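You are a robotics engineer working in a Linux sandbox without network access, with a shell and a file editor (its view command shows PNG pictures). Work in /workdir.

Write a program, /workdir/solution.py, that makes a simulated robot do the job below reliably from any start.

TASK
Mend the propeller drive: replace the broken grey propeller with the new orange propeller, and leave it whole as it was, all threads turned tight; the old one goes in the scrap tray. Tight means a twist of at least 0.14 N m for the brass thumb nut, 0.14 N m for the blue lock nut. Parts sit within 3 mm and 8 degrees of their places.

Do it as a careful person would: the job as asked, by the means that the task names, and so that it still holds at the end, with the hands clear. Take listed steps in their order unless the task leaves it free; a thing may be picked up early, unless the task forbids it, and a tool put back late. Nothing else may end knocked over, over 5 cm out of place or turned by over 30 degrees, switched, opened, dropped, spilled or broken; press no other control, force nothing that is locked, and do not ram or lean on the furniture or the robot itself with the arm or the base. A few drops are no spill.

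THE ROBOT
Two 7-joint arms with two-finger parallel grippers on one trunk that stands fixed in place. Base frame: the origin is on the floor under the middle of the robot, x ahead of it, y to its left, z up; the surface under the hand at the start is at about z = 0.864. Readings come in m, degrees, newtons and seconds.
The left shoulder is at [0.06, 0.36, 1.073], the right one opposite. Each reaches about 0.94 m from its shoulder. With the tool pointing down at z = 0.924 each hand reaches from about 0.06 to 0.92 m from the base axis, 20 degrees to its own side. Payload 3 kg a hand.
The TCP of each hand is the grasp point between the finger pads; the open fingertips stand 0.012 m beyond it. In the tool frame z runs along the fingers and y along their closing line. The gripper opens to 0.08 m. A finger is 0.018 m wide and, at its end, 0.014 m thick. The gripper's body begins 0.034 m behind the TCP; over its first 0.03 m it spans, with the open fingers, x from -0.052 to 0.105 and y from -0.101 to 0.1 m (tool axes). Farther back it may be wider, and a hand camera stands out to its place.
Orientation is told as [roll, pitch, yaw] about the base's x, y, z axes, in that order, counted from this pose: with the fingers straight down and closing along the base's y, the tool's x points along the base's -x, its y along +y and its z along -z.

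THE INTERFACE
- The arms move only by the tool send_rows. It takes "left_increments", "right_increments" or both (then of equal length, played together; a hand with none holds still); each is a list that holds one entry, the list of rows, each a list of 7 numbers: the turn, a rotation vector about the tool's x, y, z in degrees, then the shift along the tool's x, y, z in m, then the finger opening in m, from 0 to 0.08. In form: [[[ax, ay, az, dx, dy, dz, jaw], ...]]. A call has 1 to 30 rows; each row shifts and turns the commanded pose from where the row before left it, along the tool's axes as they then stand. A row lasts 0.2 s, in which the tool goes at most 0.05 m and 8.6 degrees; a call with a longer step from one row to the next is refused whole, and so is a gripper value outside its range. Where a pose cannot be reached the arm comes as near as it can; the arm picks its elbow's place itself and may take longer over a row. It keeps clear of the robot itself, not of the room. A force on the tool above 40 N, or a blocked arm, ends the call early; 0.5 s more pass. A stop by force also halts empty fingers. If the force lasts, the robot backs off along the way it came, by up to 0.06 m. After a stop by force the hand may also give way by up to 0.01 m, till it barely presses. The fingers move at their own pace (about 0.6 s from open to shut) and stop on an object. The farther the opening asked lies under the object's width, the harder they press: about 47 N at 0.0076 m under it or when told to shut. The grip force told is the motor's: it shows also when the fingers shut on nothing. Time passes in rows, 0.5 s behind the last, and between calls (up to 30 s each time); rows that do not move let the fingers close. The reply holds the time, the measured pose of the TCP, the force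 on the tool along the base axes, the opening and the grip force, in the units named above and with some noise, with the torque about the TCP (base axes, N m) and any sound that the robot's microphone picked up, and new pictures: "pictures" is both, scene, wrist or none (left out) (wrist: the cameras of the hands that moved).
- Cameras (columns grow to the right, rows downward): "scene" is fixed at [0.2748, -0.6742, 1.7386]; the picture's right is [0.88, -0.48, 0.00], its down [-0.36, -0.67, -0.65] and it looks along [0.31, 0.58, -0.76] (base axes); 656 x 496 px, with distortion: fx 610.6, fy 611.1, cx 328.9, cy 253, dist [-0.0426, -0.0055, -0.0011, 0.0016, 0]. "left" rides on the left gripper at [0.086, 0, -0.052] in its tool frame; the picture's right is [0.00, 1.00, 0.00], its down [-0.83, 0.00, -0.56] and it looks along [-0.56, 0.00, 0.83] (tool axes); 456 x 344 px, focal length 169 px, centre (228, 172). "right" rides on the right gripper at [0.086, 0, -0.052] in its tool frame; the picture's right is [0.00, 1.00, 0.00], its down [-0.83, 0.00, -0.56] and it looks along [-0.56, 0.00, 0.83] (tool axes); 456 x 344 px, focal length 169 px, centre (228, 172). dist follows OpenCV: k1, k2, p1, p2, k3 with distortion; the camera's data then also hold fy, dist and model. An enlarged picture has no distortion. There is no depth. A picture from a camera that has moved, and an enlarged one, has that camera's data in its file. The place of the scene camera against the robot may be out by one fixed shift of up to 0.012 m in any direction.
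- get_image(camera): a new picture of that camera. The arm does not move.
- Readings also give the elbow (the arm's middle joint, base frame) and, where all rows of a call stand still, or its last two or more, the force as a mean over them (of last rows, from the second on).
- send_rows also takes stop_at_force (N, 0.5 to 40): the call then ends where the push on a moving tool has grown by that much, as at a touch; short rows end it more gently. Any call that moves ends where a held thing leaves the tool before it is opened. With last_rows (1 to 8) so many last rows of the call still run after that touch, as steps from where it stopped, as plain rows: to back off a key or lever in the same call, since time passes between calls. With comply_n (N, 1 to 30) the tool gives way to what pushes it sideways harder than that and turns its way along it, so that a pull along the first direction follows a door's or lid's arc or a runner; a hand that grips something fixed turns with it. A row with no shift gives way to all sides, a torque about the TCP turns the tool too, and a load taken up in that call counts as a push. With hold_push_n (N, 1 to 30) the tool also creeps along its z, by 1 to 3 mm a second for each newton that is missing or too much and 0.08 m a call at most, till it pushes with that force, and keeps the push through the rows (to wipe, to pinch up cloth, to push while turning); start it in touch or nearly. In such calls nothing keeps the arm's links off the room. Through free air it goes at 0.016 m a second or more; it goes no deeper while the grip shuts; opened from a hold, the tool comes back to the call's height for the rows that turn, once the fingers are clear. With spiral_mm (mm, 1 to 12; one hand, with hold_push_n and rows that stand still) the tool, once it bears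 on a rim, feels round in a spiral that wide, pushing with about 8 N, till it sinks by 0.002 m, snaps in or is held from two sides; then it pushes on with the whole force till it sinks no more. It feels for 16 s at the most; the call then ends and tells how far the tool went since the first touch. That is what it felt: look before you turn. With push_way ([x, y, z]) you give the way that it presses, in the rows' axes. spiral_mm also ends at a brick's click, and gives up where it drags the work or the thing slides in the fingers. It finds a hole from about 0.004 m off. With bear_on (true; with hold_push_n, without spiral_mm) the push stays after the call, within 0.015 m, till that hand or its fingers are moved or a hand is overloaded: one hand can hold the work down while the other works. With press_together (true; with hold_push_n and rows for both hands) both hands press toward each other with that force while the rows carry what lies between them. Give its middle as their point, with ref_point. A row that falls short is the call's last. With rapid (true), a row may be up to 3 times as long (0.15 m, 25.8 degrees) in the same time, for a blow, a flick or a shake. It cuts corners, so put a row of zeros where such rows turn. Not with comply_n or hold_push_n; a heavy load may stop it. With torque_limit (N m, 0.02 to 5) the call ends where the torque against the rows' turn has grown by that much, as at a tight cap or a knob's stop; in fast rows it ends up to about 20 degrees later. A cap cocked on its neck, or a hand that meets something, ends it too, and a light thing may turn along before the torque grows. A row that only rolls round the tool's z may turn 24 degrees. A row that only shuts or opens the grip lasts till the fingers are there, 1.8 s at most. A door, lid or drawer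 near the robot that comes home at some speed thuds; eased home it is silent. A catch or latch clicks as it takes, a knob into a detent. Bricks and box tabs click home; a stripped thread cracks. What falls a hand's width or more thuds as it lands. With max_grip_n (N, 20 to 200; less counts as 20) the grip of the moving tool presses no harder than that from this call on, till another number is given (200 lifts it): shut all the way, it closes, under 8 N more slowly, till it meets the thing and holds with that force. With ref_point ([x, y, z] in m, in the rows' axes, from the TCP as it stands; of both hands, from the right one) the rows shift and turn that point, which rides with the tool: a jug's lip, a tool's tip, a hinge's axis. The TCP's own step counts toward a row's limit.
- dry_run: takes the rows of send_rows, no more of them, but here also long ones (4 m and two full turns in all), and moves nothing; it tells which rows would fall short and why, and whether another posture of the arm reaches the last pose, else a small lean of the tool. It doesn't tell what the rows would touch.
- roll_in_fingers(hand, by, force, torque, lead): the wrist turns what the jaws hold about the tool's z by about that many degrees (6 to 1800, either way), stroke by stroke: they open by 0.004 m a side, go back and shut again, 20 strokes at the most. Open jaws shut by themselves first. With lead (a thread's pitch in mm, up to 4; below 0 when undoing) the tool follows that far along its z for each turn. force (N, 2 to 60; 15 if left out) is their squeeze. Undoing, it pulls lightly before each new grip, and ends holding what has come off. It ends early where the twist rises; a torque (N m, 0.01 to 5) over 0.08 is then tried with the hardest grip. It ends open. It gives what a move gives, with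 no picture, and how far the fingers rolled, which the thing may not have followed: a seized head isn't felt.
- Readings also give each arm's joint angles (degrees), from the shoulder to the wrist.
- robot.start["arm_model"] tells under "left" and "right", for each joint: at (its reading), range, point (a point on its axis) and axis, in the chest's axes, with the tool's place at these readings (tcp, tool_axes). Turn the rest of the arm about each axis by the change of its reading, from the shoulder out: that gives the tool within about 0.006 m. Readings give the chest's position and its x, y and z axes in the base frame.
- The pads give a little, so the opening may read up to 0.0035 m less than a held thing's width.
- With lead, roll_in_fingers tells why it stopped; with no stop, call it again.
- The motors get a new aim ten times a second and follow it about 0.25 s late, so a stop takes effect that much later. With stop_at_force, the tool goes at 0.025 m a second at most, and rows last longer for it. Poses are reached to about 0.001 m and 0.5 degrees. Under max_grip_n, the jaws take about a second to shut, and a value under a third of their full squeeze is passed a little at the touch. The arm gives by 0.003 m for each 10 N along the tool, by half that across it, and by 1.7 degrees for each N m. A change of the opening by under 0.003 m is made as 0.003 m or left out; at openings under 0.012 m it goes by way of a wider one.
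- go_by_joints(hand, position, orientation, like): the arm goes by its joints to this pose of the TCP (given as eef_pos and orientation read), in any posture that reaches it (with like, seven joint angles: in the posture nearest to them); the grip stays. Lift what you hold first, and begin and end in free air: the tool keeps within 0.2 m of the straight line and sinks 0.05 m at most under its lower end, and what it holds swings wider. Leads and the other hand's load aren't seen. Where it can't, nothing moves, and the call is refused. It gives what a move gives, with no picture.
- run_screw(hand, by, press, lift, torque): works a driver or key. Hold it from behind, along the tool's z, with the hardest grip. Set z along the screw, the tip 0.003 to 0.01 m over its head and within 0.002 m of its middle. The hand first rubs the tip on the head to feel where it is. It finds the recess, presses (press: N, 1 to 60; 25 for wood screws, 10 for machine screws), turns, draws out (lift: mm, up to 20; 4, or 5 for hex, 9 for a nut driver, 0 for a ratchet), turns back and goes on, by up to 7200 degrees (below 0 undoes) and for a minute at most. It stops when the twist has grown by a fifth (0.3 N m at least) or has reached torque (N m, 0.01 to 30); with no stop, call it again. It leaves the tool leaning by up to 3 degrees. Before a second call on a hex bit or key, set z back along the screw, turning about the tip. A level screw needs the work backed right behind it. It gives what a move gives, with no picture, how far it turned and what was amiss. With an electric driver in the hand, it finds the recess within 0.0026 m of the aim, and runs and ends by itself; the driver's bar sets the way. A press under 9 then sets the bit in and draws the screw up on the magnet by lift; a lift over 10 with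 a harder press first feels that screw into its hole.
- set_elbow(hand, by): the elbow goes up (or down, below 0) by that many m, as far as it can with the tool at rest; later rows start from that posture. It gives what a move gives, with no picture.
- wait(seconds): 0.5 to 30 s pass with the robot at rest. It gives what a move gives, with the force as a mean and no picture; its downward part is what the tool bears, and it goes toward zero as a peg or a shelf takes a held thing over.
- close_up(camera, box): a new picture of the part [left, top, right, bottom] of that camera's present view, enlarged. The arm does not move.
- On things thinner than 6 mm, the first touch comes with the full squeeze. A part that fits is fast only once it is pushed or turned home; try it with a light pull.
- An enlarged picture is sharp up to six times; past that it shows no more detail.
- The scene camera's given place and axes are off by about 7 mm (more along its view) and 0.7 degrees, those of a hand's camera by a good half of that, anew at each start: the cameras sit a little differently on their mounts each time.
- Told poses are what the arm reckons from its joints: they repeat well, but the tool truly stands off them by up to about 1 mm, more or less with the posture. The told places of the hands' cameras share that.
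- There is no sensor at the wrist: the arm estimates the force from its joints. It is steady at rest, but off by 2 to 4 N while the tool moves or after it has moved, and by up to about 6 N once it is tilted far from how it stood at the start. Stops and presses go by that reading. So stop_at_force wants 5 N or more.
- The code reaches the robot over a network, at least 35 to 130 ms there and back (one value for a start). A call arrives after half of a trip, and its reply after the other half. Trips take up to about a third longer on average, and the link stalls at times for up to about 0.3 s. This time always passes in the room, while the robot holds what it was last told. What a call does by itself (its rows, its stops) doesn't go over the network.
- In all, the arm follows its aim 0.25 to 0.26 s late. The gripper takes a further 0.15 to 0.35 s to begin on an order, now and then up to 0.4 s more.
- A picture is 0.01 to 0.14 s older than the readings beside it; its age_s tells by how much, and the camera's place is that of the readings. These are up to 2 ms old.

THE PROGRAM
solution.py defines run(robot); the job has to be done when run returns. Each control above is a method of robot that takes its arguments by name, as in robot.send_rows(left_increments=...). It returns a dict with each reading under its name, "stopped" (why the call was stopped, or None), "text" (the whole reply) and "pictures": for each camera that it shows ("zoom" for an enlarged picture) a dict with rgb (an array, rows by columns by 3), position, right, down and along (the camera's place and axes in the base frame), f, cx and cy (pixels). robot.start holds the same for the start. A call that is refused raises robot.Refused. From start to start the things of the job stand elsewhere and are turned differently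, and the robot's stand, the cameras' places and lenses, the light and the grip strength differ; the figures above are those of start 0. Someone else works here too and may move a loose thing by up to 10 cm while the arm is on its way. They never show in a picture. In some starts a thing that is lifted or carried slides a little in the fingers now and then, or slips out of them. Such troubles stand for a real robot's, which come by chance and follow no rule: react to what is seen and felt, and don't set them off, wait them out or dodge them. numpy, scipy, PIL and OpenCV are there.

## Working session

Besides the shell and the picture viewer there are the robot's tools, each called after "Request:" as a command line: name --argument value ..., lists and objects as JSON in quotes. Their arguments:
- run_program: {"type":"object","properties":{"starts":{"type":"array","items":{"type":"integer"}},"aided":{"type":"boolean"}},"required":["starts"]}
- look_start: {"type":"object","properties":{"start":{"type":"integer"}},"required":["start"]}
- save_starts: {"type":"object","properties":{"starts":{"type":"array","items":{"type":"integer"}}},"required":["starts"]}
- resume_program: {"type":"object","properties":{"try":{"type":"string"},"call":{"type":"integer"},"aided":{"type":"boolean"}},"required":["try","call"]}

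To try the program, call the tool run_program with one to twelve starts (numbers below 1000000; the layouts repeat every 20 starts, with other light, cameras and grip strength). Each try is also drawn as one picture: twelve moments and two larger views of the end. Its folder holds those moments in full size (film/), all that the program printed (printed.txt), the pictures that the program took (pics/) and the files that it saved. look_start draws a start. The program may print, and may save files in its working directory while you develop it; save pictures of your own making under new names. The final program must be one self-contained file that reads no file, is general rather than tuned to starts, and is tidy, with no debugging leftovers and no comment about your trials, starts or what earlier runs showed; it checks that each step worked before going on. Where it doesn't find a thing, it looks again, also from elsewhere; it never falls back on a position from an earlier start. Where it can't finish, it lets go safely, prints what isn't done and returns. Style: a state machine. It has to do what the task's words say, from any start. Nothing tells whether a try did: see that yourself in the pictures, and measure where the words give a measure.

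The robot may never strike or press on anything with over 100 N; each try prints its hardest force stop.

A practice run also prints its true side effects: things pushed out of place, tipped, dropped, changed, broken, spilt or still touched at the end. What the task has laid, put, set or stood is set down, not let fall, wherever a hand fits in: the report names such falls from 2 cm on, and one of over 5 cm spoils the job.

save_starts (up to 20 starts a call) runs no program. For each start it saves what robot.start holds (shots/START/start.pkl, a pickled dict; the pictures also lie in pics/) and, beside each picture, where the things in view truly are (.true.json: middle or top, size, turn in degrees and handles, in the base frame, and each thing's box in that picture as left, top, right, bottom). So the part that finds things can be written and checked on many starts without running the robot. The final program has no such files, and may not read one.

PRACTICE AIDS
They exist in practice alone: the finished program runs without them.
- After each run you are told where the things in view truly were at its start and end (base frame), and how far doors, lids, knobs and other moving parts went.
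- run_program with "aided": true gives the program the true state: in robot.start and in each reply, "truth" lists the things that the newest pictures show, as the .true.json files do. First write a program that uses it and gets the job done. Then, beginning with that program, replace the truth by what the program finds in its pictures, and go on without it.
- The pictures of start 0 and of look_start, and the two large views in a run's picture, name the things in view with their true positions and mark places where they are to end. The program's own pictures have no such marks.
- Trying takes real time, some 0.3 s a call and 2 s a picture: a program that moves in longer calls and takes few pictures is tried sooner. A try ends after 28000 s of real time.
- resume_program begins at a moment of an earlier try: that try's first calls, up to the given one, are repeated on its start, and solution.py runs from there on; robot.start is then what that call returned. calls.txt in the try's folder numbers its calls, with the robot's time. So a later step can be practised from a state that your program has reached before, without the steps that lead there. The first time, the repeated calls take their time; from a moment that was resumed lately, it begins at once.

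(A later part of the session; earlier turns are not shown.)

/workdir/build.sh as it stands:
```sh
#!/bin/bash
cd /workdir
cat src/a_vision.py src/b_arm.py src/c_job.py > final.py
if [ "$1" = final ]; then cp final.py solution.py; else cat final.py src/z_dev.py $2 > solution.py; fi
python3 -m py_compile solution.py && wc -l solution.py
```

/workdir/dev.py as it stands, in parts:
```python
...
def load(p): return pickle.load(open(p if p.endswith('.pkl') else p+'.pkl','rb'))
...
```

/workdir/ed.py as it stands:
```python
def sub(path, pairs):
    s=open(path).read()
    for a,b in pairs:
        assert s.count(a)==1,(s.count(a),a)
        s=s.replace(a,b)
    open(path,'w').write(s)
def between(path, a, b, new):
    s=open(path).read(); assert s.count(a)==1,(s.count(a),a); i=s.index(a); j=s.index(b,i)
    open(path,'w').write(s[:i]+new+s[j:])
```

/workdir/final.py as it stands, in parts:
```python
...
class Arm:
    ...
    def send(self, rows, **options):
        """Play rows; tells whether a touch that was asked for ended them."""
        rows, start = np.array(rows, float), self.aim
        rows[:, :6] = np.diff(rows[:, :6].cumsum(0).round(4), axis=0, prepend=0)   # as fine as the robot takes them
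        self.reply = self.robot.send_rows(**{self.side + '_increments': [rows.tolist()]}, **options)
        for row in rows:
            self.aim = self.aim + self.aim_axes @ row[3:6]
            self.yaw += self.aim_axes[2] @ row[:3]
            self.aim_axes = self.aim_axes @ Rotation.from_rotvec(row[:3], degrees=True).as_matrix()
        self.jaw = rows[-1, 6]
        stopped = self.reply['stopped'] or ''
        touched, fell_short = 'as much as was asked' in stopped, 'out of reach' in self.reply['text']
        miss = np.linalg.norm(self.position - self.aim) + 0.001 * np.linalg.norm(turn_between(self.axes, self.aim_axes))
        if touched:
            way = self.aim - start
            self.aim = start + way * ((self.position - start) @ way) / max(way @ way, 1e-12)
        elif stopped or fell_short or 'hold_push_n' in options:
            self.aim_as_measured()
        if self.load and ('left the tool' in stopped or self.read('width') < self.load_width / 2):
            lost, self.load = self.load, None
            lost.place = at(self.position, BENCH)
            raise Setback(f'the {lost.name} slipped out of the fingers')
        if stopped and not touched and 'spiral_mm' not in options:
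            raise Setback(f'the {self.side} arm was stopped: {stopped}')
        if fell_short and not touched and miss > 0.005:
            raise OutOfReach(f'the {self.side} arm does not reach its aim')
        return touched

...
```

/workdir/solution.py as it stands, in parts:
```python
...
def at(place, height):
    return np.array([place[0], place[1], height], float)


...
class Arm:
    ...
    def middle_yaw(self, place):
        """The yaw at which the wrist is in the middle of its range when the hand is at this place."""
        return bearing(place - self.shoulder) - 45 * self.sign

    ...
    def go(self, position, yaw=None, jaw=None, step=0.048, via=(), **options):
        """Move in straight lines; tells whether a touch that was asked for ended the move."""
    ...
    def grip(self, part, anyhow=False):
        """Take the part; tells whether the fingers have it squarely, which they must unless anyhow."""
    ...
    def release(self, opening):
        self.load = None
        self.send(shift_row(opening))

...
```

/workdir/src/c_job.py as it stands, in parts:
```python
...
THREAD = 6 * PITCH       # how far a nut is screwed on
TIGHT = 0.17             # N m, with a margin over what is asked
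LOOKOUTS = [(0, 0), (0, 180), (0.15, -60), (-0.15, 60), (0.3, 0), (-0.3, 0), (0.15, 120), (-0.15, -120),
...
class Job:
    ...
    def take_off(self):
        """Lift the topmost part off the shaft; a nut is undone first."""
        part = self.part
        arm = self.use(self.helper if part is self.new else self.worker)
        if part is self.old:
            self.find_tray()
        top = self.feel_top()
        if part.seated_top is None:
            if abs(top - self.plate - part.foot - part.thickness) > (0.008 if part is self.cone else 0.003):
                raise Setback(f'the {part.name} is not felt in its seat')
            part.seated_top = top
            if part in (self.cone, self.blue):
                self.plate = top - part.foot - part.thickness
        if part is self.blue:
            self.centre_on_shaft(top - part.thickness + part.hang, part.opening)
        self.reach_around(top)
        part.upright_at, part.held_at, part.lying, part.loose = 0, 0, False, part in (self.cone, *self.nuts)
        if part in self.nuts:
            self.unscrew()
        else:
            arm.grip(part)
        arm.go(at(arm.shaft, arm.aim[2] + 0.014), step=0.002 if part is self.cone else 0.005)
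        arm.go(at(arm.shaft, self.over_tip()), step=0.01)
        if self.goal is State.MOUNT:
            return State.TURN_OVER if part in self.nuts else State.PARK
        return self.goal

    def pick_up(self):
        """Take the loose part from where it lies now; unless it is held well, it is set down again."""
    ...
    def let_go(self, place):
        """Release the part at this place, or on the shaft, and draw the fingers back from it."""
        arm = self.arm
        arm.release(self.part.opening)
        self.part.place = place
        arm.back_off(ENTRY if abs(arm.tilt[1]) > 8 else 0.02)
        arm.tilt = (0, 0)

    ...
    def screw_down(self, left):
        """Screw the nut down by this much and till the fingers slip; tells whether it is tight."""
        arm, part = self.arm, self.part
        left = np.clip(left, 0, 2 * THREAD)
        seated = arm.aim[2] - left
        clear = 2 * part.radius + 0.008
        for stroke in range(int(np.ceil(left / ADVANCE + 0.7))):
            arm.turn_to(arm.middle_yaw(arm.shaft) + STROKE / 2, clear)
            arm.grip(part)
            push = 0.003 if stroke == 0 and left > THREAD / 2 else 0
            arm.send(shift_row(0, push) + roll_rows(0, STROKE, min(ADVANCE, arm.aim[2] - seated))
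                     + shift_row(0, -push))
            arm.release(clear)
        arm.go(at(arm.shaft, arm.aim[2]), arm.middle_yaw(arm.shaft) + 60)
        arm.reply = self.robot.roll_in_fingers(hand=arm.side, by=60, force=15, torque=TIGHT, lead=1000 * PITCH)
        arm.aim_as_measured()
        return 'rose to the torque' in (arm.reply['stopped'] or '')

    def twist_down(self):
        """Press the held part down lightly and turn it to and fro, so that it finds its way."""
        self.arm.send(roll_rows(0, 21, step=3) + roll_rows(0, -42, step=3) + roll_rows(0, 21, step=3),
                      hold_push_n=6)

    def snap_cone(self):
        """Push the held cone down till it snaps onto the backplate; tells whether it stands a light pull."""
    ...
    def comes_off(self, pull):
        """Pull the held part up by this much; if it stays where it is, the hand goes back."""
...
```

```bash
cd /workdir; cat > t12.py <<'E'
import pickle,numpy as np
R=pickle.load(open('tmp/t11.pkl','rb')); print(len(R))
from collections import Counter
C=Counter(); bad=[]
for f,k,tray,tr,ups,ly,side in R:
    sc=lambda m:m[2]+2*m[3]
    ups=[(u[0],u[1],0.48 if (tray or i==1) else u[2],u[3]) for i,u in enumerate(ups)]
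    up=max(ups,key=sc); found=up; kind='up'
    if ly is not None:
        ly=(ly[0],ly[1],0.48 if tray else ly[2],ly[3])
        if up[3]<0.75 and side<0.5*ly[3] and sc(ly)>sc(up): found=ly; kind='ly'
    s=sc(found)
    if tr is None: truth='none'
    else:
        d=np.linalg.norm(np.array(tr[0][:2])-found[0][:2]); t=tr[1] or 0
        truth=('lying' if 20<t<160 else 'flat')+('' if d<0.012 else '_far')
    res=kind if s>=1.6 else kind+'?' if s>=1.42 else 'no'
    C[k,tray,truth,res]+=1
    if (truth=='flat' and res!='up') or (truth=='lying' and res!='ly') or (truth in('none','flat_far','lying_far') and res!='no'): bad.append((f[5:],tray,tr,truth,res,np.round(found[0],3),'up %.2f/%.2f'%up[2:],ly and 'ly %.2f/%.2f side %.2f'%(ly[2],ly[3],side)))
for k in sorted(C): print(k,C[k])
for b in bad: print(*b)
E
python3 t12.py | cut -c1-220
```

```text
1152
('blue', np.False_, 'flat', 'up') 42
('brass', np.False_, 'flat', 'up') 64
('brass', np.False_, 'flat', 'up?') 2
('brass', np.False_, 'lying', 'ly') 26
('brass', np.False_, 'lying', 'ly?') 6
('brass', np.False_, 'lying', 'no') 2
('brass', np.False_, 'lying_far', 'no') 12
('brass', np.False_, 'none', 'no') 1
('brass', np.True_, 'none', 'no') 10
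('spinner', np.False_, 'flat', 'up') 2
('spinner', np.False_, 'flat_far', 'ly') 1
('spinner', np.False_, 'flat_far', 'ly?') 6
('spinner', np.False_, 'flat_far', 'no') 69
('spinner', np.False_, 'flat_far', 'up') 1
('spinner', np.False_, 'flat_far', 'up?') 4
('spinner', np.False_, 'lying', 'ly') 2
('spinner', np.False_, 'lying', 'no') 1
('spinner', np.False_, 'lying_far', 'ly') 2
('spinner', np.False_, 'lying_far', 'ly?') 5
('spinner', np.False_, 'lying_far', 'no') 178
('spinner', np.False_, 'lying_far', 'up?') 20
('spinner', np.True_, 'flat_far', 'ly?') 16
('spinner', np.True_, 'flat_far', 'no') 74
('spinner', np.True_, 'lying', 'ly') 4
('spinner', np.True_, 'lying', 'ly?') 7
('spinner', np.True_, 'lying', 'no') 11
('spinner', np.True_, 'lying', 'up') 1
('spinner', np.True_, 'lying_far', 'ly') 6
('spinner', np.True_, 'lying_far', 'ly?') 61
('spinner', np.True_, 'lying_far', 'no') 279
('spinner', np.True_, 'lying_far', 'up') 6
('spinner', np.True_, 'lying_far', 'up?') 11
('washer', np.False_, 'flat', 'ly') 2
('washer', np.False_, 'flat', 'no') 2
('washer', np.False_, 'flat', 'up') 95
('washer', np.False_, 'flat_far', 'no') 13
('washer', np.False_, 'flat_far', 'up') 4
('washer', np.False_, 'lying', 'ly?') 1
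('washer', np.False_, 'lying', 'no') 4
('washer', np.False_, 'lying_far', 'ly') 2
('washer', np.False_, 'lying_far', 'ly?') 4
('washer', np.False_, 'lying_far', 'no') 11
('washer', np.False_, 'lying_far', 'up') 2
('washer', np.False_, 'none', 'ly?') 1
('washer', np.False_, 'none', 'no') 5
('washer', np.False_, 'none', 'up') 1
('washer', np.True_, 'lying_far', 'ly') 24
('washer', np.True_, 'lying_far', 'ly?') 1
('washer', np.True_, 'lying_far', 'no') 41
('washer', np.True_, 'none', 'no') 7
024_start25/p028_pick_up_spinner.pkl False ([0.642, 0.28, 0.892], 117) lying_far up? [ 0.687 -0.024  0.932] up 0.53/0.51 ly 0.69/0.37 side 0.26
024_start25/p034_pick_up_spinner.pkl False ([0.642, 0.28, 0.892], 117) lying_far up? [ 0.687 -0.024  0.932] up 0.50/0.52 ly 0.66/0.38 side 0.19
024_start25/p051_pick_up_spinner.pkl False ([0.642, 0.28, 0.892], 117) lying_far up? [ 0.687 -0.025  0.933] up 0.51/0.49 ly 0.63/0.38 side 0.21
024_start25/p057_pick_up_spinner.pkl False ([0.642, 0.28, 0.892], 117) lying_far up? [ 0.687 -0.025  0.933] up 0.49/0.49 ly 0.68/0.39 side 0.28
024_start25/p068_pick_up_spinner.pkl False ([0.642, 0.28, 0.892], 117) lying_far up? [ 0.689 -0.023  0.929] up 0.44/0.50 ly 0.69/0.36 side 0.22
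024_start25/p088_pick_up_spinner.pkl False ([0.642, 0.28, 0.892], 117) lying_far ly? [ 0.714 -0.161  0.864] up 0.65/0.21 ly 0.61/0.45 side 0.11
024_start25/p091_pick_up_spinner.pkl False ([0.642, 0.28, 0.892], 117) lying_far up? [ 0.69  -0.018  0.927] up 0.44/0.53 ly 0.65/0.37 side 0.20
024_start25/p097_pick_up_spinner.pkl False ([0.642, 0.28, 0.892], 117) lying_far up? [ 0.687 -0.025  0.932] up 0.51/0.50 ly 0.71/0.38 side 0.30
024_start25/p129_pick_up_spinner.pkl False ([0.642, 0.28, 0.892], 117) lying_far ly? [ 0.711 -0.162  0.864] up 0.48/0.31 ly 0.63/0.45 side 0.03
024_start25/p138_pick_up_spinner.pkl False ([0.642, 0.28, 0.892], 117) lying_far up? [ 0.689 -0.022  0.929] up 0.49/0.49 ly 0.65/0.37 side 0.24
024_start25/p144_pick_up_spinner.pkl False ([0.642, 0.28, 0.892], 117) lying_far up? [ 0.688 -0.023  0.929] up 0.46/0.49 ly 0.65/0.37 side 0.20
024_start25/p149_pick_up_spinner.pkl False ([0.642, 0.28, 0.892], 117) lying_far up? [ 0.688 -0.023  0.929] up 0.48/0.50 ly 0.66/0.38 side 0.19
024_start26/p013_pick_up_washer.pkl False ([0.76, 0.288, 0.866], 0) flat ly [0.756 0.288 0.864] up 0.92/0.40 ly 0.82/0.47 side 0.14
024_start26/p014_park_washer.pkl False ([0.76, 0.287, 0.866], 0) flat ly [0.756 0.287 0.864] up 0.93/0.44 ly 0.90/0.45 side 0.12
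024_start28/p026_pick_up_washer.pkl False None none up [0.766 0.291 0.864] up 0.92/0.81 None
024_start28/p051_pick_up_spinner.pkl True ([0.39, 0.25, 0.024], 117) lying_far ly? [0.647 0.25  0.868] up 0.48/0.35 ly 0.48/0.49 side -0.01
024_start28/p071_pick_up_spinner.pkl False ([0.39, 0.25, 0.024], 117) lying_far ly? [0.659 0.237 0.864] up 0.81/0.24 ly 0.86/0.35 side 0.09
024_start28/p073_pick_up_spinner.pkl False ([0.39, 0.25, 0.024], 117) lying_far ly? [ 0.862 -0.048  0.864] up 0.48/0.47 ly 0.49/0.51 side 0.11
024_start28/p082_pick_up_spinner.pkl False ([0.39, 0.25, 0.024], 117) lying_far up? [ 0.903 -0.034  0.861] up 0.48/0.52 ly 0.59/0.45 side 0.00
024_start28/p085_pick_up_spinner.pkl False ([0.39, 0.25, 0.024], 117) lying_far up? [0.662 0.001 0.877] up 0.48/0.52 ly 0.60/0.35 side 0.03
024_start28/p090_pick_up_spinner.pkl True ([0.39, 0.25, 0.024], 117) lying_far ly? [0.677 0.277 0.868] up 0.48/0.36 ly 0.48/0.49 side 0.06
024_start28/p107_pick_up_spinner.pkl False ([0.39, 0.25, 0.024], 117) lying_far up? [ 1.022 -0.14   0.812] up 0.41/0.51 ly 0.50/0.45 side -0.04
024_start28/p144_pick_up_spinner.pkl False ([0.39, 0.25, 0.024], 117) lying_far up? [ 0.735 -0.077  0.838] up 0.48/0.51 ly 0.73/0.23 side 0.16
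024_start28/p152_pick_up_spinner.pkl False ([0.39, 0.25, 0.024], 117) lying_far up? [0.738 0.076 0.806] up 0.10/0.69 ly 0.58/0.38 side -0.07
024_start28/p181_pick_up_spinner.pkl True ([0.39, 0.25, 0.024], 117) lying_far ly? [0.655 0.257 0.868] up 0.48/0.33 ly 0.48/0.52 side 0.17
024_start28/p193_pick_up_spinner.pkl True ([0.39, 0.25, 0.024], 117) lying_far ly? [0.652 0.438 0.868] up 0.48/0.42 ly 0.48/0.49 side 0.22
024_start28/p202_pick_up_spinner.pkl True ([0.39, 0.25, 0.024], 117) lying_far ly? [0.656 0.256 0.868] up 0.48/0.36 ly 0.48/0.51 side 0.15
024_start28/p207_pick_up_spinner.pkl True ([0.39, 0.25, 0.024], 117) lying_far up? [0.661 0.456 0.87 ] up 0.48/0.48 ly 0.48/0.46 side 0.19
024_start28/p264_pick_up_spinner.pkl True ([0.39, 0.25, 0.024], 117) lying_far ly? [0.649 0.296 0.868] up 0.48/0.40 ly 0.48/0.54 side 0.19
024_start28/p285_pick_up_spinner.pkl True ([0.39, 0.25, 0.024], 117) lying_far ly? [0.656 0.256 0.868] up 0.48/0.33 ly 0.48/0.49 side 0.15
024_start28/p290_pick_up_spinner.pkl True ([0.39, 0.25, 0.024], 117) lying_far ly? [0.662 0.453 0.868] up 0.48/0.43 ly 0.48/0.47 side 0.21
024_start28/p304_pick_up_spinner.pkl True ([0.39, 0.25, 0.024], 117) lying_far ly? [0.656 0.47  0.868] up 0.48/0.36 ly 0.48/0.53 side 0.18
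024_start28/p313_pick_up_spinner.pkl True ([0.39, 0.25, 0.024], 117) lying_far ly? [0.658 0.256 0.868] up 0.48/0.35 ly 0.48/0.51 side 0.17
024_start28/p348_pick_up_spinner.pkl True ([0.39, 0.25, 0.024], 117) lying_far ly? [0.657 0.258 0.868] up 0.48/0.29 ly 0.48/0.52 side 0.15
024_start28/p360_pick_up_spinner.pkl True ([0.39, 0.25, 0.024], 117) lying_far ly? [0.655 0.438 0.868] up 0.48/0.48 ly 0.48/0.53 side 0.20
024_start28/p369_pick_up_spinner.pkl True ([0.39, 0.25, 0.024], 117) lying_far ly? [0.658 0.256 0.868] up 0.48/0.34 ly 0.48/0.49 side 0.18
024_start29/p023_pick_up_spinner.pkl False ([0.675, 0.02, 1.014], 0) flat_far up? [ 0.821 -0.074  0.882] up 0.48/0.52 ly 0.37/0.54 side 0.10
024_start29/p049_pick_up_spinner.pkl False ([0.675, 0.02, 1.014], 0) flat_far ly [0.689 0.024 0.864] up 0.48/0.35 ly 0.73/0.45 side 0.15
024_start29/p080_pick_up_spinner.pkl False ([0.675, 0.02, 1.014], 0) flat_far ly? [ 0.814 -0.06   0.864] up 0.48/0.46 ly 0.41/0.51 side 0.20
024_start29/p101_pick_up_spinner.pkl True ([0.675, 0.02, 1.014], 0) flat_far ly? [0.651 0.258 0.868] up 0.48/0.39 ly 0.48/0.52 side 0.13
024_start29/p108_pick_up_spinner.pkl True ([0.675, 0.02, 1.014], 0) flat_far ly? [0.642 0.24  0.868] up 0.48/0.45 ly 0.48/0.53 side 0.26
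024_start29/p123_pick_up_spinner.pkl True ([0.675, 0.02, 1.014], 0) flat_far ly? [0.661 0.456 0.868] up 0.48/0.33 ly 0.48/0.47 side 0.16
024_start29/p125_pick_up_spinner.pkl True ([0.675, 0.02, 1.014], 0) flat_far ly? [0.655 0.24  0.868] up 0.48/0.39 ly 0.48/0.48 side 0.18
024_start29/p138_pick_up_spinner.pkl False ([0.675, 0.02, 1.014], 0) flat_far ly? [0.649 0.085 0.864] up 0.41/0.23 ly 0.47/0.52 side 0.17
024_start29/p151_pick_up_spinner.pkl True ([0.675, 0.02, 1.014], 0) flat_far ly? [0.64  0.271 0.868] up 0.48/0.31 ly 0.48/0.53 side 0.09
024_start29/p153_pick_up_spinner.pkl True ([0.675, 0.02, 1.014], 0) flat_far ly? [0.643 0.469 0.868] up 0.48/0.32 ly 0.48/0.49 side 0.12
024_start29/p165_pick_up_spinner.pkl False ([0.675, 0.02, 1.014], 0) flat_far ly? [0.691 0.023 0.864] up 0.48/0.36 ly 0.74/0.42 side 0.16
024_start29/p170_pick_up_spinner.pkl False ([0.675, 0.02, 1.014], 0) flat_far ly? [0.651 0.082 0.864] up 0.48/0.25 ly 0.48/0.49 side 0.11
024_start29/p182_pick_up_spinner.pkl False ([0.675, 0.02, 1.014], 0) flat_far up? [ 0.823 -0.07   0.881] up 0.48/0.56 ly 0.44/0.49 side 0.20
024_start29/p189_pick_up_spinner.pkl False ([0.675, 0.02, 1.014], 0) flat_far ly? [0.659 0.242 0.864] up 0.94/0.19 ly 0.90/0.33 side 0.06
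024_start29/p191_pick_up_spinner.pkl False ([0.675, 0.02, 1.014], 0) flat_far up? [ 0.826 -0.036  0.873] up 0.48/0.50 ly 0.47/0.42 side 0.16
024_start29/p204_pick_up_spinner.pkl True ([0.675, 0.02, 1.014], 0) flat_far ly? [0.652 0.259 0.868] up 0.48/0.40 ly 0.48/0.52 side 0.12
024_start29/p209_pick_up_spinner.pkl True ([0.675, 0.02, 1.014], 0) flat_far ly? [0.66  0.457 0.868] up 0.48/0.33 ly 0.48/0.47 side 0.13
024_start29/p211_pick_up_spinner.pkl True ([0.675, 0.02, 1.014], 0) flat_far ly? [0.646 0.245 0.868] up 0.48/0.34 ly 0.48/0.52 side 0.25
024_start29/p236_pick_up_spinner.pkl False ([0.675, 0.02, 1.014], 0) flat_far up? [ 0.823 -0.069  0.88 ] up 0.48/0.55 ly 0.44/0.48 side 0.20
024_start29/p282_pick_up_spinner.pkl False ([0.675, 0.02, 1.014], 0) flat_far up [ 0.825 -0.072  0.88 ] up 0.48/0.59 ly 0.34/0.55 side 0.16
024_start29/p289_pick_up_spinner.pkl False ([0.675, 0.02, 1.014], 0) flat_far ly? [0.659 0.242 0.864] up 0.92/0.25 ly 0.86/0.32 side 0.15
024_start29/p304_pick_up_spinner.pkl True ([0.675, 0.02, 1.014], 0) flat_far ly? [0.664 0.229 0.868] up 0.48/0.39 ly 0.48/0.51 side 0.10
024_start29/p312_pick_up_spinner.pkl True ([0.675, 0.02, 1.014], 0) flat_far ly? [0.64  0.272 0.868] up 0.48/0.31 ly 0.48/0.54 side 0.13
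024_start29/p324_pick_up_spinner.pkl True ([0.675, 0.02, 1.014], 0) flat_far ly? [0.653 0.244 0.868] up 0.48/0.29 ly 0.48/0.48 side 0.14
024_start29/p326_pick_up_spinner.pkl True ([0.675, 0.02, 1.014], 0) flat_far ly? [0.661 0.234 0.868] up 0.48/0.36 ly 0.48/0.53 side 0.08
024_start29/p348_pick_up_spinner.pkl True ([0.675, 0.02, 1.014], 0) flat_far ly? [0.66  0.457 0.868] up 0.48/0.33 ly 0.48/0.47 side 0.13
024_start29/p361_pick_up_spinner.pkl True ([0.675, 0.02, 1.014], 0) flat_far ly? [0.654 0.26  0.868] up 0.48/0.39 ly 0.48/0.53 side 0.13
024_start29/p363_pick_up_spinner.pkl True ([0.675, 0.02, 1.014], 0) flat_far ly? [0.654 0.26  0.868] up 0.48/0.38 ly 0.48/0.52 side 0.13
024_start30/p015_pick_up_spinner.pkl False ([0.671, -0.155, 0.889], 118) lying no [ 0.676 -0.165  0.864] up 0.62/0.28 ly 0.70/0.29 side 0.04
026_start0/p016_search_spinner.pkl True ([0.665, 0.292, 0.892], 117) lying_far up [0.655 0.277 0.881] up 0.48/0.57 ly 0.48/0.47 side 0.30
026_start0/p019_search_spinner.pkl True ([0.665, 0.292, 0.892], 117) lying_far up? [0.655 0.277 0.883] up 0.48/0.55 ly 0.48/0.46 side 0.13
026_start0/p022_search_spinner.pkl True ([0.665, 0.292, 0.892], 117) lying_far up? [0.655 0.275 0.886] up 0.48/0.55 ly 0.48/0.47 side 0.29
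026_start0/p025_search_spinner.pkl True ([0.665, 0.292, 0.892], 117) lying_far up [0.646 0.249 0.883] up 0.48/0.66 ly 0.48/0.57 side 0.15
026_start0/p028_search_spinner.pkl True ([0.665, 0.292, 0.892], 117) lying_far up [0.651 0.277 0.898] up 0.48/0.64 ly 0.48/0.48 side 0.13
026_start0/p033_search_spinner.pkl True ([0.667, 0.294, 0.892], 117) lying_far ly [0.656 0.245 0.868] up 0.48/0.51 ly 0.48/0.59 side 0.14
026_start0/p036_search_spinner.pkl True ([0.667, 0.294, 0.892], 117) lying_far up? [0.654 0.278 0.889] up 0.48/0.53 ly 0.48/0.48 side 0.13
026_start0/p037_search_spinner.pkl True ([0.667, 0.294, 0.892], 117) lying_far ly? [0.635 0.248 0.868] up 0.48/0.49 ly 0.48/0.51 side -0.09
026_start0/p042_search_spinner.pkl True ([0.667, 0.295, 0.892], 117) lying_far up [0.648 0.251 0.885] up 0.48/0.60 ly 0.48/0.57 side 0.16
026_start1/p014_search_spinner.pkl False ([0.643, 0.313, 0.893], 118) lying_far ly? [0.696 0.066 0.864] up 0.67/0.16 ly 0.57/0.48 side 0.22
026_start1/p015_search_spinner.pkl True ([0.643, 0.313, 0.893], 118) lying_far ly? [0.647 0.251 0.868] up 0.48/0.37 ly 0.48/0.47 side 0.17
026_start1/p020_search_spinner.pkl True ([0.634, 0.317, 0.892], 117) lying_far ly? [0.622 0.254 0.868] up 0.48/0.39 ly 0.48/0.48 side 0.11
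026_start1/p027_search_spinner.pkl True ([0.629, 0.322, 0.892], 110) lying_far ly? [0.621 0.255 0.868] up 0.48/0.32 ly 0.48/0.48 side 0.06
026_start1/p031_search_spinner.pkl True ([0.629, 0.322, 0.892], 110) lying_far ly? [0.652 0.462 0.868] up 0.48/0.45 ly 0.48/0.55 side 0.14
026_start1/p033_search_spinner.pkl True ([0.629, 0.322, 0.892], 110) lying_far up? [0.662 0.252 0.878] up 0.48/0.47 ly 0.48/0.50 side 0.25
026_start1/p034_search_spinner.pkl True ([0.629, 0.322, 0.892], 110) lying_far ly? [0.643 0.25  0.868] up 0.48/0.39 ly 0.48/0.51 side 0.24
026_start1/p037_search_spinner.pkl True ([0.629, 0.322, 0.892], 110) lying_far ly? [0.655 0.255 0.868] up 0.48/0.31 ly 0.48/0.49 side 0.09
026_start1/p041_search_spinner.pkl True ([0.629, 0.322, 0.892], 110) lying no [0.64  0.322 0.875] up 0.48/0.37 ly 0.48/0.46 side 0.33
026_start1/p046_search_spinner.pkl True ([0.629, 0.322, 0.892], 110) lying_far ly? [0.651 0.238 0.868] up 0.48/0.35 ly 0.48/0.50 side 0.07
026_start1/p048_search_spinner.pkl True ([0.629, 0.322, 0.892], 110) lying_far ly? [0.651 0.237 0.868] up 0.48/0.32 ly 0.48/0.56 side 0.07
026_start1/p049_search_spinner.pkl True ([0.629, 0.322, 0.892], 110) lying_far ly? [0.657 0.244 0.868] up 0.48/0.46 ly 0.48/0.52 side 0.22
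026_start1/p050_search_spinner.pkl True ([0.629, 0.322, 0.892], 110) lying up [0.622 0.318 0.843] up 0.48/0.60 ly 0.48/0.59 side 0.22
026_start1/p052_search_spinner.pkl True ([0.629, 0.322, 0.892], 110) lying_far ly? [0.676 0.445 0.868] up 0.48/0.34 ly 0.48/0.56 side 0.13
026_start1/p056_search_spinner.pkl True ([0.629, 0.322, 0.892], 110) lying ly? [0.633 0.325 0.868] up 0.48/0.36 ly 0.48/0.54 side 0.22
026_start1/p057_search_spinner.pkl True ([0.629, 0.322, 0.892], 110) lying ly? [0.632 0.325 0.868] up 0.48/0.23 ly 0.48/0.47 side 0.21
026_start1/p066_search_spinner.pkl True ([0.629, 0.322, 0.892], 110) lying_far ly? [0.654 0.257 0.868] up 0.48/0.36 ly 0.48/0.49 side 0.11
026_start1/p067_search_spinner.pkl False ([0.629, 0.322, 0.892], 110) lying_far ly [0.697 0.067 0.864] up 0.48/0.40 ly 0.56/0.53 side 0.13
026_start1/p069_search_spinner.pkl True ([0.629, 0.322, 0.892], 110) lying_far ly? [0.649 0.256 0.868] up 0.48/0.36 ly 0.48/0.47 side 0.02
026_start1/p070_search_spinner.pkl True ([0.629, 0.322, 0.892], 110) lying no [0.635 0.322 0.868] up 0.48/0.35 ly 0.48/0.46 side 0.10
< truncated lines 146-159 >
.../0.48 ly 0.48/0.55 side 0.26
026_start3/p030_search_spinner.pkl True ([0.12, 0.16, 0.07], 117) lying_far ly? [0.664 0.25  0.868] up 0.48/0.45 ly 0.48/0.52 side 0.26
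026_start3/p032_search_spinner.pkl True ([0.12, 0.16, 0.07], 117) lying_far ly? [0.664 0.25  0.868] up 0.48/0.46 ly 0.48/0.54 side 0.25
026_start3/p044_search_spinner.pkl True ([0.12, 0.16, 0.07], 117) lying_far ly? [0.662 0.46  0.868] up 0.48/0.44 ly 0.48/0.51 side 0.01
026_start3/p047_search_spinner.pkl True ([0.12, 0.16, 0.07], 117) lying_far ly? [0.68  0.272 0.868] up 0.48/0.43 ly 0.48/0.51 side 0.06
026_start3/p052_search_spinner.pkl False ([0.12, 0.16, 0.07], 117) lying_far up? [ 0.668 -0.005  0.836] up 0.48/0.52 ly 0.56/0.47 side 0.05
026_start3/p059_search_spinner.pkl True ([0.12, 0.16, 0.07], 117) lying_far ly? [0.652 0.254 0.868] up 0.48/0.34 ly 0.48/0.54 side 0.17
026_start3/p074_search_spinner.pkl True ([0.12, 0.16, 0.07], 117) lying_far ly? [0.659 0.461 0.868] up 0.48/0.41 ly 0.48/0.49 side 0.05
026_start3/p081_search_spinner.pkl False ([0.12, 0.16, 0.07], 117) lying_far up? [ 0.666 -0.002  0.838] up 0.48/0.52 ly 0.59/0.48 side 0.31
026_start3/p103_search_spinner.pkl True ([0.12, 0.16, 0.07], 117) lying_far ly? [0.658 0.247 0.868] up 0.48/0.40 ly 0.48/0.52 side 0.13
026_start3/p116_search_spinner.pkl True ([0.12, 0.16, 0.07], 117) lying_far ly? [0.661 0.46  0.868] up 0.48/0.41 ly 0.48/0.50 side 0.02
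026_start4/p019_search_spinner.pkl True ([0.536, 0.128, 0.025], 118) lying_far up? [0.662 0.254 0.873] up 0.48/0.51 ly 0.48/0.49 side 0.15
026_start4/p023_search_spinner.pkl True ([0.536, 0.128, 0.025], 118) lying_far ly? [0.675 0.455 0.868] up 0.48/0.33 ly 0.48/0.48 side 0.07
026_start4/p050_search_spinner.pkl True ([0.536, 0.128, 0.025], 118) lying_far ly [0.66  0.248 0.868] up 0.48/0.39 ly 0.48/0.59 side 0.25
026_start4/p063_pick_up_spinner.pkl True ([0.536, 0.128, 0.025], 118) lying_far ly? [0.635 0.255 0.868] up 0.48/0.31 ly 0.48/0.48 side 0.09
026_start4/p074_search_spinner.pkl True ([0.536, 0.128, 0.025], 118) lying_far ly? [0.655 0.241 0.868] up 0.48/0.38 ly 0.48/0.48 side 0.19
026_start4/p089_search_spinner.pkl True ([0.536, 0.128, 0.025], 118) lying_far ly [0.661 0.25  0.868] up 0.48/0.37 ly 0.48/0.56 side 0.26
026_start4/p105_pick_up_spinner.pkl True ([0.536, 0.128, 0.025], 118) lying_far ly? [0.633 0.258 0.868] up 0.48/0.33 ly 0.48/0.47 side 0.14
026_start4/p116_search_spinner.pkl True ([0.536, 0.128, 0.025], 118) lying_far ly? [0.655 0.242 0.868] up 0.48/0.38 ly 0.48/0.48 side 0.15
026_start4/p117_search_spinner.pkl True ([0.536, 0.128, 0.025], 118) lying_far ly [0.66  0.246 0.868] up 0.48/0.38 ly 0.48/0.60 side 0.28
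026_start4/p119_search_spinner.pkl True ([0.536, 0.128, 0.025], 118) lying_far ly [0.66  0.246 0.868] up 0.48/0.39 ly 0.48/0.59 side 0.27
026_start4/p124_search_spinner.pkl False ([0.536, 0.128, 0.025], 118) lying_far up? [0.673 0.002 0.835] up 0.48/0.53 ly 0.57/0.42 side 0.30
026_start4/p131_search_spinner.pkl True ([0.536, 0.128, 0.025], 118) lying_far ly? [0.661 0.25  0.868] up 0.48/0.44 ly 0.48/0.56 side 0.25
026_start4/p134_search_spinner.pkl True ([0.536, 0.128, 0.025], 118) lying_far ly? [0.661 0.25  0.868] up 0.48/0.42 ly 0.48/0.54 side 0.26
026_start4/p137_search_spinner.pkl True ([0.536, 0.128, 0.025], 118) lying_far ly? [0.669 0.44  0.868] up 0.48/0.33 ly 0.48/0.47 side 0.16
026_start5/p011_search_spinner.pkl True ([0.628, 0.36, 0.896], 91) lying_far ly? [0.655 0.201 0.868] up 0.48/0.37 ly 0.48/0.54 side 0.15
026_start5/p022_search_spinner.pkl True ([0.628, 0.36, 0.896], 91) lying_far ly? [0.623 0.297 0.868] up 0.48/0.34 ly 0.48/0.50 side 0.03
026_start5/p023_search_spinner.pkl True ([0.628, 0.36, 0.896], 91) lying ly? [0.634 0.353 0.868] up 0.48/0.46 ly 0.48/0.50 side 0.15
026_start5/p026_search_spinner.pkl True ([0.628, 0.36, 0.896], 91) lying_far up? [0.661 0.198 0.872] up 0.48/0.56 ly 0.48/0.55 side 0.20
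026_start5/p029_search_spinner.pkl True ([0.628, 0.36, 0.896], 91) lying_far up [0.663 0.198 0.875] up 0.48/0.56 ly 0.48/0.51 side 0.18
026_start5/p032_search_spinner.pkl True ([0.628, 0.36, 0.896], 91) lying ly? [0.638 0.359 0.868] up 0.48/0.33 ly 0.48/0.48 side 0.12
026_start5/p039_search_spinner.pkl False ([0.628, 0.36, 0.896], 91) lying_far ly [0.697 0.014 0.864] up 0.48/0.45 ly 0.56/0.52 side 0.10
026_start5/p041_search_spinner.pkl True ([0.628, 0.36, 0.896], 91) lying_far up? [0.672 0.186 0.836] up 0.48/0.52 ly 0.48/0.47 side 0.13
026_start5/p054_search_spinner.pkl False ([0.628, 0.36, 0.896], 91) lying_far up? [ 0.664 -0.037  0.857] up 0.48/0.48 ly 0.57/0.51 side 0.31
026_start5/p057_search_spinner.pkl True ([0.628, 0.36, 0.896], 91) lying_far ly? [0.623 0.297 0.868] up 0.48/0.33 ly 0.48/0.51 side 0.05
026_start5/p058_search_spinner.pkl True ([0.628, 0.36, 0.896], 91) lying ly? [0.635 0.353 0.868] up 0.48/0.46 ly 0.48/0.52 side 0.16
026_start5/p062_search_spinner.pkl True ([0.628, 0.36, 0.896], 91) lying_far ly? [0.651 0.206 0.868] up 0.48/0.43 ly 0.48/0.55 side 0.24
026_start5/p064_search_spinner.pkl True ([0.628, 0.36, 0.896], 91) lying_far up [0.66  0.198 0.87 ] up 0.48/0.57 ly 0.48/0.56 side 0.36
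026_start5/p067_search_spinner.pkl True ([0.628, 0.36, 0.896], 91) lying ly? [0.638 0.36  0.868] up 0.48/0.34 ly 0.48/0.48 side 0.11
026_start6/p010_search_spinner.pkl True ([0.641, 0.321, 0.893], 118) lying_far ly? [0.638 0.247 0.868] up 0.48/0.29 ly 0.48/0.47 side 0.11
026_start6/p011_search_spinner.pkl True ([0.641, 0.321, 0.893], 118) lying_far ly? [0.637 0.247 0.868] up 0.48/0.30 ly 0.48/0.47 side 0.08
026_start6/p012_search_spinner.pkl True ([0.641, 0.321, 0.893], 118) lying no [0.651 0.317 0.889] up 0.48/0.40 ly 0.48/0.59 side 0.31
026_start6/p015_search_spinner.pkl True ([0.641, 0.321, 0.893], 118) lying_far ly? [0.638 0.247 0.868] up 0.48/0.36 ly 0.48/0.49 side 0.10
026_start6/p017_search_spinner.pkl True ([0.641, 0.321, 0.893], 118) lying_far ly? [0.635 0.247 0.868] up 0.48/0.34 ly 0.48/0.49 side 0.12
026_start6/p018_search_spinner.pkl True ([0.641, 0.321, 0.893], 118) lying no [0.652 0.317 0.886] up 0.48/0.39 ly 0.48/0.62 side 0.32
026_start6/p021_search_spinner.pkl True ([0.641, 0.321, 0.893], 118) lying_far ly? [0.638 0.246 0.868] up 0.48/0.30 ly 0.48/0.48 side 0.12
026_start6/p027_search_spinner.pkl True ([0.641, 0.321, 0.893], 118) lying_far ly? [0.638 0.247 0.868] up 0.48/0.35 ly 0.48/0.48 side 0.06
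026_start6/p029_search_spinner.pkl True ([0.641, 0.321, 0.893], 118) lying_far ly? [0.638 0.247 0.868] up 0.48/0.34 ly 0.48/0.49 side 0.10
026_start6/p030_search_spinner.pkl True ([0.641, 0.321, 0.893], 118) lying no [0.648 0.316 0.883] up 0.48/0.41 ly 0.48/0.62 side 0.32
026_start6/p035_search_spinner.pkl True ([0.641, 0.321, 0.893], 118) lying_far ly? [0.638 0.246 0.868] up 0.48/0.32 ly 0.48/0.48 side 0.08
026_start6/p036_search_spinner.pkl True ([0.641, 0.321, 0.893], 118) lying no [0.652 0.317 0.885] up 0.48/0.38 ly 0.48/0.63 side 0.33
026_start6/p041_search_spinner.pkl True ([0.641, 0.321, 0.893], 118) lying_far ly? [0.638 0.247 0.868] up 0.48/0.31 ly 0.48/0.48 side 0.09
026_start6/p042_search_spinner.pkl True ([0.641, 0.321, 0.893], 118) lying no [0.652 0.317 0.887] up 0.48/0.40 ly 0.48/0.62 side 0.35
026_start6/p048_search_spinner.pkl True ([0.641, 0.321, 0.893], 118) lying no [0.652 0.317 0.886] up 0.48/0.39 ly 0.48/0.62 side 0.32
026_start6/p054_search_spinner.pkl True ([0.641, 0.321, 0.893], 118) lying no [0.651 0.317 0.888] up 0.48/0.42 ly 0.48/0.61 side 0.32
027_start37/p023_search_brass.pkl False ([0.728, 0.069, 0.878], 90) lying no [0.727 0.069 0.864] up 0.56/0.18 ly 0.47/0.47 side 0.19
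027_start37/p024_search_brass.pkl False ([0.728, 0.069, 0.878], 90) lying ly? [0.727 0.069 0.864] up 0.59/0.20 ly 0.48/0.48 side 0.16
027_start37/p030_search_brass.pkl False ([0.728, 0.069, 0.878], 90) lying ly? [0.727 0.069 0.864] up 0.65/0.20 ly 0.53/0.48 side 0.16
027_start37/p037_search_brass.pkl False ([0.728, 0.069, 0.878], 90) lying ly? [0.727 0.07  0.864] up 0.60/0.21 ly 0.48/0.53 side 0.21
027_start37/p044_search_brass.pkl False ([0.728, 0.069, 0.878], 90) lying no [0.73  0.07  0.864] up 0.54/0.21 ly 0.49/0.48 side 0.24
027_start37/p051_search_brass.pkl False ([0.728, 0.069, 0.878], 90) lying ly? [0.727 0.069 0.864] up 0.59/0.19 ly 0.48/0.49 side 0.18
027_start37/p063_search_brass.pkl False ([0.728, 0.069, 0.878], 90) lying ly? [0.727 0.069 0.864] up 0.48/0.22 ly 0.45/0.52 side 0.20
027_start38/p031_pick_up_brass.pkl False ([0.863, 0.251, 0.878], 90) lying ly? [0.864 0.257 0.864] up 0.58/0.20 ly 0.54/0.51 side -0.09
028_start0/p011_park_brass.pkl False ([0.756, 0.264, 0.869], 0) flat up? [0.755 0.266 0.864] up 0.83/0.37 ly 0.71/0.38 side 0.12
028_start0/p022_search_washer.pkl False ([0.968, -0.503, 0.014], 90) lying_far ly? [ 0.669 -0.015  0.864] up 0.79/0.18 ly 0.71/0.43 side -0.02
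028_start0/p029_search_washer.pkl False ([0.968, -0.503, 0.014], 90) lying_far ly? [0.653 0.006 0.864] up 0.60/0.25 ly 0.74/0.39 side 0.08
028_start0/p030_search_washer.pkl False ([0.968, -0.503, 0.014], 90) lying_far ly? [0.661 0.068 0.864] up 0.65/0.17 ly 0.71/0.38 side 0.13
028_start0/p036_search_washer.pkl False ([0.968, -0.503, 0.014], 90) lying_far ly? [0.663 0.047 0.864] up 0.83/0.14 ly 0.75/0.34 side 0.15
028_start0/p038_search_washer.pkl False ([0.968, -0.503, 0.014], 90) lying_far ly [0.712 0.058 0.864] up 0.48/0.24 ly 0.71/0.54 side -0.09
028_start0/p041_search_washer.pkl False ([0.968, -0.503, 0.014], 90) lying_far ly [ 0.668 -0.017  0.864] up 0.79/0.18 ly 0.75/0.44 side 0.05
028_start0/p044_pick_up_washer.pkl True ([0.968, -0.503, 0.014], 90) lying_far ly [0.6   0.246 0.868] up 0.48/0.27 ly 0.48/0.67 side 0.10
028_start0/p046_pick_up_washer.pkl True ([0.968, -0.503, 0.014], 90) lying_far ly [0.6   0.245 0.868] up 0.48/0.25 ly 0.48/0.67 side 0.30
028_start0/p048_pick_up_washer.pkl True ([0.968, -0.503, 0.014], 90) lying_far ly [0.599 0.247 0.868] up 0.48/0.25 ly 0.48/0.67 side 0.25
028_start0/p051_pick_up_washer.pkl True ([0.968, -0.503, 0.014], 90) lying_far ly [0.696 0.242 0.868] up 0.48/0.23 ly 0.48/0.58 side 0.28
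028_start0/p055_pick_up_washer.pkl True ([0.968, -0.503, 0.014], 90) lying_far ly? [0.693 0.243 0.868] up 0.48/0.26 ly 0.48/0.56 side 0.26
028_start10/p017_park_washer.pkl False ([0.775, 0.468, 0.872], 26) lying no [0.777 0.468 0.864] up 0.48/0.42 ly 0.54/0.38 side 0.07
028_start10/p018_pick_up_washer.pkl False ([0.775, 0.468, 0.872], 26) lying no [0.771 0.469 0.864] up 0.48/0.44 ly 0.72/0.33 side 0.06
028_start10/p019_park_washer.pkl False ([0.773, 0.467, 0.872], 27) lying no [0.768 0.468 0.864] up 0.48/0.39 ly 0.41/0.47 side 0.11
028_start10/p027_search_washer.pkl False ([0.773, 0.467, 0.872], 27) lying ly? [0.772 0.467 0.864] up 0.48/0.37 ly 0.68/0.46 side 0.09
028_start10/p055_pick_up_washer.pkl False ([0.773, 0.467, 0.872], 27) lying no [0.768 0.468 0.864] up 0.48/0.39 ly 0.36/0.48 side 0.06
028_start10/p064_search_washer.pkl False ([0.773, 0.467, 0.872], 27) lying_far up [0.761 0.373 0.864] up 0.68/0.85 None
028_start10/p065_pick_up_washer.pkl False ([0.773, 0.467, 0.872], 27) lying_far up [0.766 0.37  0.864] up 0.48/0.62 ly 0.15/0.18 side 0.13
028_start10/p071_pick_up_washer.pkl True ([0.773, 0.467, 0.872], 27) lying_far ly [0.605 0.242 0.868] up 0.48/0.25 ly 0.48/0.65 side 0.21
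028_start10/p073_pick_up_washer.pkl True ([0.773, 0.467, 0.872], 27) lying_far ly [0.605 0.242 0.868] up 0.48/0.24 ly 0.48/0.68 side 0.24
028_start10/p077_pick_up_washer.pkl True ([0.773, 0.467, 0.872], 27) lying_far ly [0.605 0.241 0.868] up 0.48/0.22 ly 0.48/0.68 side 0.30
028_start10/p079_pick_up_washer.pkl True ([0.773, 0.467, 0.872], 27) lying_far ly [0.605 0.242 0.868] up 0.48/0.22 ly 0.48/0.58 side 0.24
028_start10/p081_pick_up_washer.pkl True ([0.773, 0.467, 0.872], 27) lying_far ly [0.605 0.242 0.868] up 0.48/0.22 ly 0.48/0.65 side 0.24
028_start10/p085_pick_up_washer.pkl True ([0.773, 0.467, 0.872], 27) lying_far ly [0.605 0.242 0.868] up 0.48/0.25 ly 0.48/0.65 side 0.23
028_start10/p087_pick_up_washer.pkl True ([0.773, 0.467, 0.872], 27) lying_far ly [0.605 0.242 0.868] up 0.48/0.21 ly 0.48/0.68 side 0.30
028_start10/p089_pick_up_washer.pkl True ([0.773, 0.467, 0.872], 27) lying_far ly [0.605 0.242 0.868] up 0.48/0.21 ly 0.48/0.66 side 0.23
028_start10/p093_pick_up_washer.pkl True ([0.773, 0.467, 0.872], 27) lying_far ly [0.606 0.241 0.868] up 0.48/0.22 ly 0.48/0.67 side 0.31
028_start10/p095_pick_up_washer.pkl True ([0.773, 0.467, 0.872], 27) lying_far ly [0.605 0.241 0.868] up 0.48/0.24 ly 0.48/0.61 side 0.24
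028_start10/p097_pick_up_washer.pkl True ([0.773, 0.467, 0.872], 27) lying_far ly [0.605 0.241 0.868] up 0.48/0.23 ly 0.48/0.68 side 0.32
028_start10/p101_pick_up_washer.pkl True ([0.773, 0.467, 0.872], 27) lying_far ly [0.605 0.242 0.868] up 0.48/0.23 ly 0.48/0.69 side 0.30
028_start10/p103_pick_up_washer.pkl True ([0.773, 0.467, 0.872], 27) lying_far ly [0.606 0.241 0.868] up 0.48/0.22 ly 0.48/0.68 side 0.28
028_start10/p105_pick_up_washer.pkl True ([0.773, 0.467, 0.872], 27) lying_far ly [0.606 0.242 0.868] up 0.48/0.24 ly 0.48/0.69 side 0.30
028_start10/p109_pick_up_washer.pkl True ([0.773, 0.467, 0.872], 27) lying_far ly [0.605 0.241 0.868] up 0.48/0.23 ly 0.48/0.68 side 0.32
028_start10/p111_pick_up_washer.pkl True ([0.773, 0.467, 0.872], 27) lying_far ly [0.605 0.242 0.868] up 0.48/0.21 ly 0.48/0.66 side 0.21
028_start10/p113_pick_up_washer.pkl True ([0.773, 0.467, 0.872], 27) lying_far ly [0.605 0.24  0.868] up 0.48/0.22 ly 0.48/0.60 side 0.27
028_start10/p117_pick_up_washer.pkl True ([0.773, 0.467, 0.872], 27) lying_far ly [0.606 0.242 0.868] up 0.48/0.23 ly 0.48/0.69 side 0.31
028_start10/p119_pick_up_washer.pkl True ([0.773, 0.467, 0.872], 27) lying_far ly [0.605 0.24  0.868] up 0.48/0.22 ly 0.48/0.66 side 0.31
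028_start10/p121_pick_up_washer.pkl True ([0.773, 0.467, 0.872], 27) lying_far ly [0.605 0.24  0.868] up 0.48/0.24 ly 0.48/0.68 side 0.31
028_start2/p016_search_washer.pkl False ([0.712, 0.122, 0.866], 180) flat no [0.717 0.121 0.864] up 0.71/0.19 ly 0.70/0.37 side 0.22
028_start2/p017_search_washer.pkl False None none ly? [0.781 0.237 0.864] up 0.48/0.36 ly 0.63/0.47 side 0.11
028_start4/p058_park_washer.pkl False ([0.76, 0.531, 0.866], 0) flat_far up [0.761 0.504 0.864] up 0.48/0.82 ly 0.74/0.48 side 0.02
028_start4/p059_pick_up_washer.pkl False ([0.76, 0.531, 0.866], 0) flat_far up [0.761 0.504 0.864] up 0.48/0.78 ly 0.74/0.48 side 0.02
028_start4/p062_pick_up_washer.pkl False ([0.76, 0.531, 0.866], 0) flat_far up [0.763 0.504 0.864] up 0.48/0.77 ly 0.76/0.41 side 0.10
028_start4/p072_pick_up_washer.pkl False ([0.76, 0.536, 0.866], 0) flat_far up [0.764 0.504 0.864] up 0.48/0.84 ly 0.71/0.49 side 0.28
028_start9/p015_pick_up_brass.pkl False ([0.742, 0.141, 0.869], 0) flat up? [0.745 0.136 0.864] up 0.66/0.45 ly 0.57/0.36 side 0.12
028_start9/p054_search_washer.pkl False ([0.715, 0.117, 0.866], 0) flat no [0.714 0.127 0.864] up 0.64/0.21 ly 0.81/0.25 side 0.30
```

```bash
cd /workdir; for d in runs/*; do if [ -f $d/printed.txt ] && ! grep -q INJECTED $d/log.txt 2>/dev/null; then grep -H "slipped" $d/printed.txt; fi; done | sed -e 's#runs/##' -e 's#/printed.txt##' -e 's/ out of the fingers//' | cut -c1-90; ls runs | wc -l; python3 drops.py 029 027 | cut -c1-200
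```

```text
018_start11:MOUNT: the washer slipped
018_start11:PARK: the brass thumb nut slipped
018_start11:PARK: the brass thumb nut slipped
018_start11:PICK_UP: the brass thumb nut slipped
018_start11:PICK_UP: the brass thumb nut slipped
018_start11:PICK_UP: the brass thumb nut slipped
018_start11:PARK: the brass thumb nut slipped
018_start13:PARK: the washer slipped
018_start16:PARK: the old propeller slipped
018_start4:PICK_UP: the new propeller slipped
018_start4:PICK_UP: the brass thumb nut slipped
018_start4:PARK: the brass thumb nut slipped
018_start4:PICK_UP: the brass thumb nut slipped
018_start4:PARK: the brass thumb nut slipped
018_start8:PARK: the blue lock nut slipped
018_start9:MOUNT: the brass thumb nut slipped
027_start37:PARK: the brass thumb nut slipped
027_start38:PARK: the brass thumb nut slipped
029_start46:TAKE_OFF: the brass thumb nut slipped
029_start46:MOUNT: the brass thumb nut slipped
029_start50:PARK: the blue lock nut slipped
96
027_start37 brass park @ 0.75 0.12 1.00 -> [0.728, 0.069, 0.878] 69.0 90  sear next_step 
027_start38 brass park @ 0.76 0.20 0.97 -> [0.863, 0.251, 0.878] 18.0 90  sear next_step 
029_start46 brass take_off @ 0.68 0.02 1.03 -> None  take park next_step 
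029_start46 brass mount @ 0.77 0.21 0.97 -> [0.763, 0.262, 0.869] 52.0 0  sear pick mount 
029_start50 blue park @ 0.76 0.20 0.97 -> [0.75, 0.161, 0.869] 51.0 0  sear pick park next_step 
```

```bash
cd /workdir; python3 - <<'E'
from ed import *
sub('src/c_job.py',[
("TIGHT = 0.17 ","TIGHT = 0.16 "),
("""            if part in self.nuts:
                part.loose = not self.screw_down(top - home)
            elif part is self.cone:
                arm.grip(part)
                part.loose = not self.snap_cone()
            else:
                arm.grip(part)
                self.twist_down()
            self.let_go(None)
            if part.loose and (part is self.cone or top < home + THREAD / 3):
                print(""","""            misfit = False
            if part in self.nuts:
                self.screw_down(top - home)
                part.loose = not any(self.is_tight() for _ in range(3))
                misfit = part.loose and top < home + THREAD / 3 and arm.grip(part) and self.comes_off(0.003)
            elif part is self.cone:
                arm.grip(part)
                misfit = part.loose = not self.snap_cone()
            else:
                arm.grip(part)
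                self.twist_down()
            self.let_go(None)
            if misfit:
                print("""),
('''        """Screw the nut down by this much and till the fingers slip; tells whether it is tight."""''',
 '''        """Screw the nut down by this much, and on till the fingers slip."""'''),
("""            arm.release(clear)
        arm.go(at(arm.shaft, arm.aim[2]), arm.middle_yaw(arm.shaft) + 60)
""","""            arm.release(clear)

    def is_tight(self):
        \"\"\"Whether the nut between the open fingers stands the twist that is asked for.\"\"\"
        arm = self.arm
        arm.go(at(arm.shaft, arm.aim[2]), arm.middle_yaw(arm.shaft) + 60)
"""),
])
E
./build.sh final; awk 'length>120{print FILENAME": "FNR": "length}' solution.py; python3 -m pyflakes solution.py 2>&1 | head
```

```text
1492 solution.py
solution.py: 1203: 122
solution.py: 1232: 131
python3.13: No module named pyflakes
```

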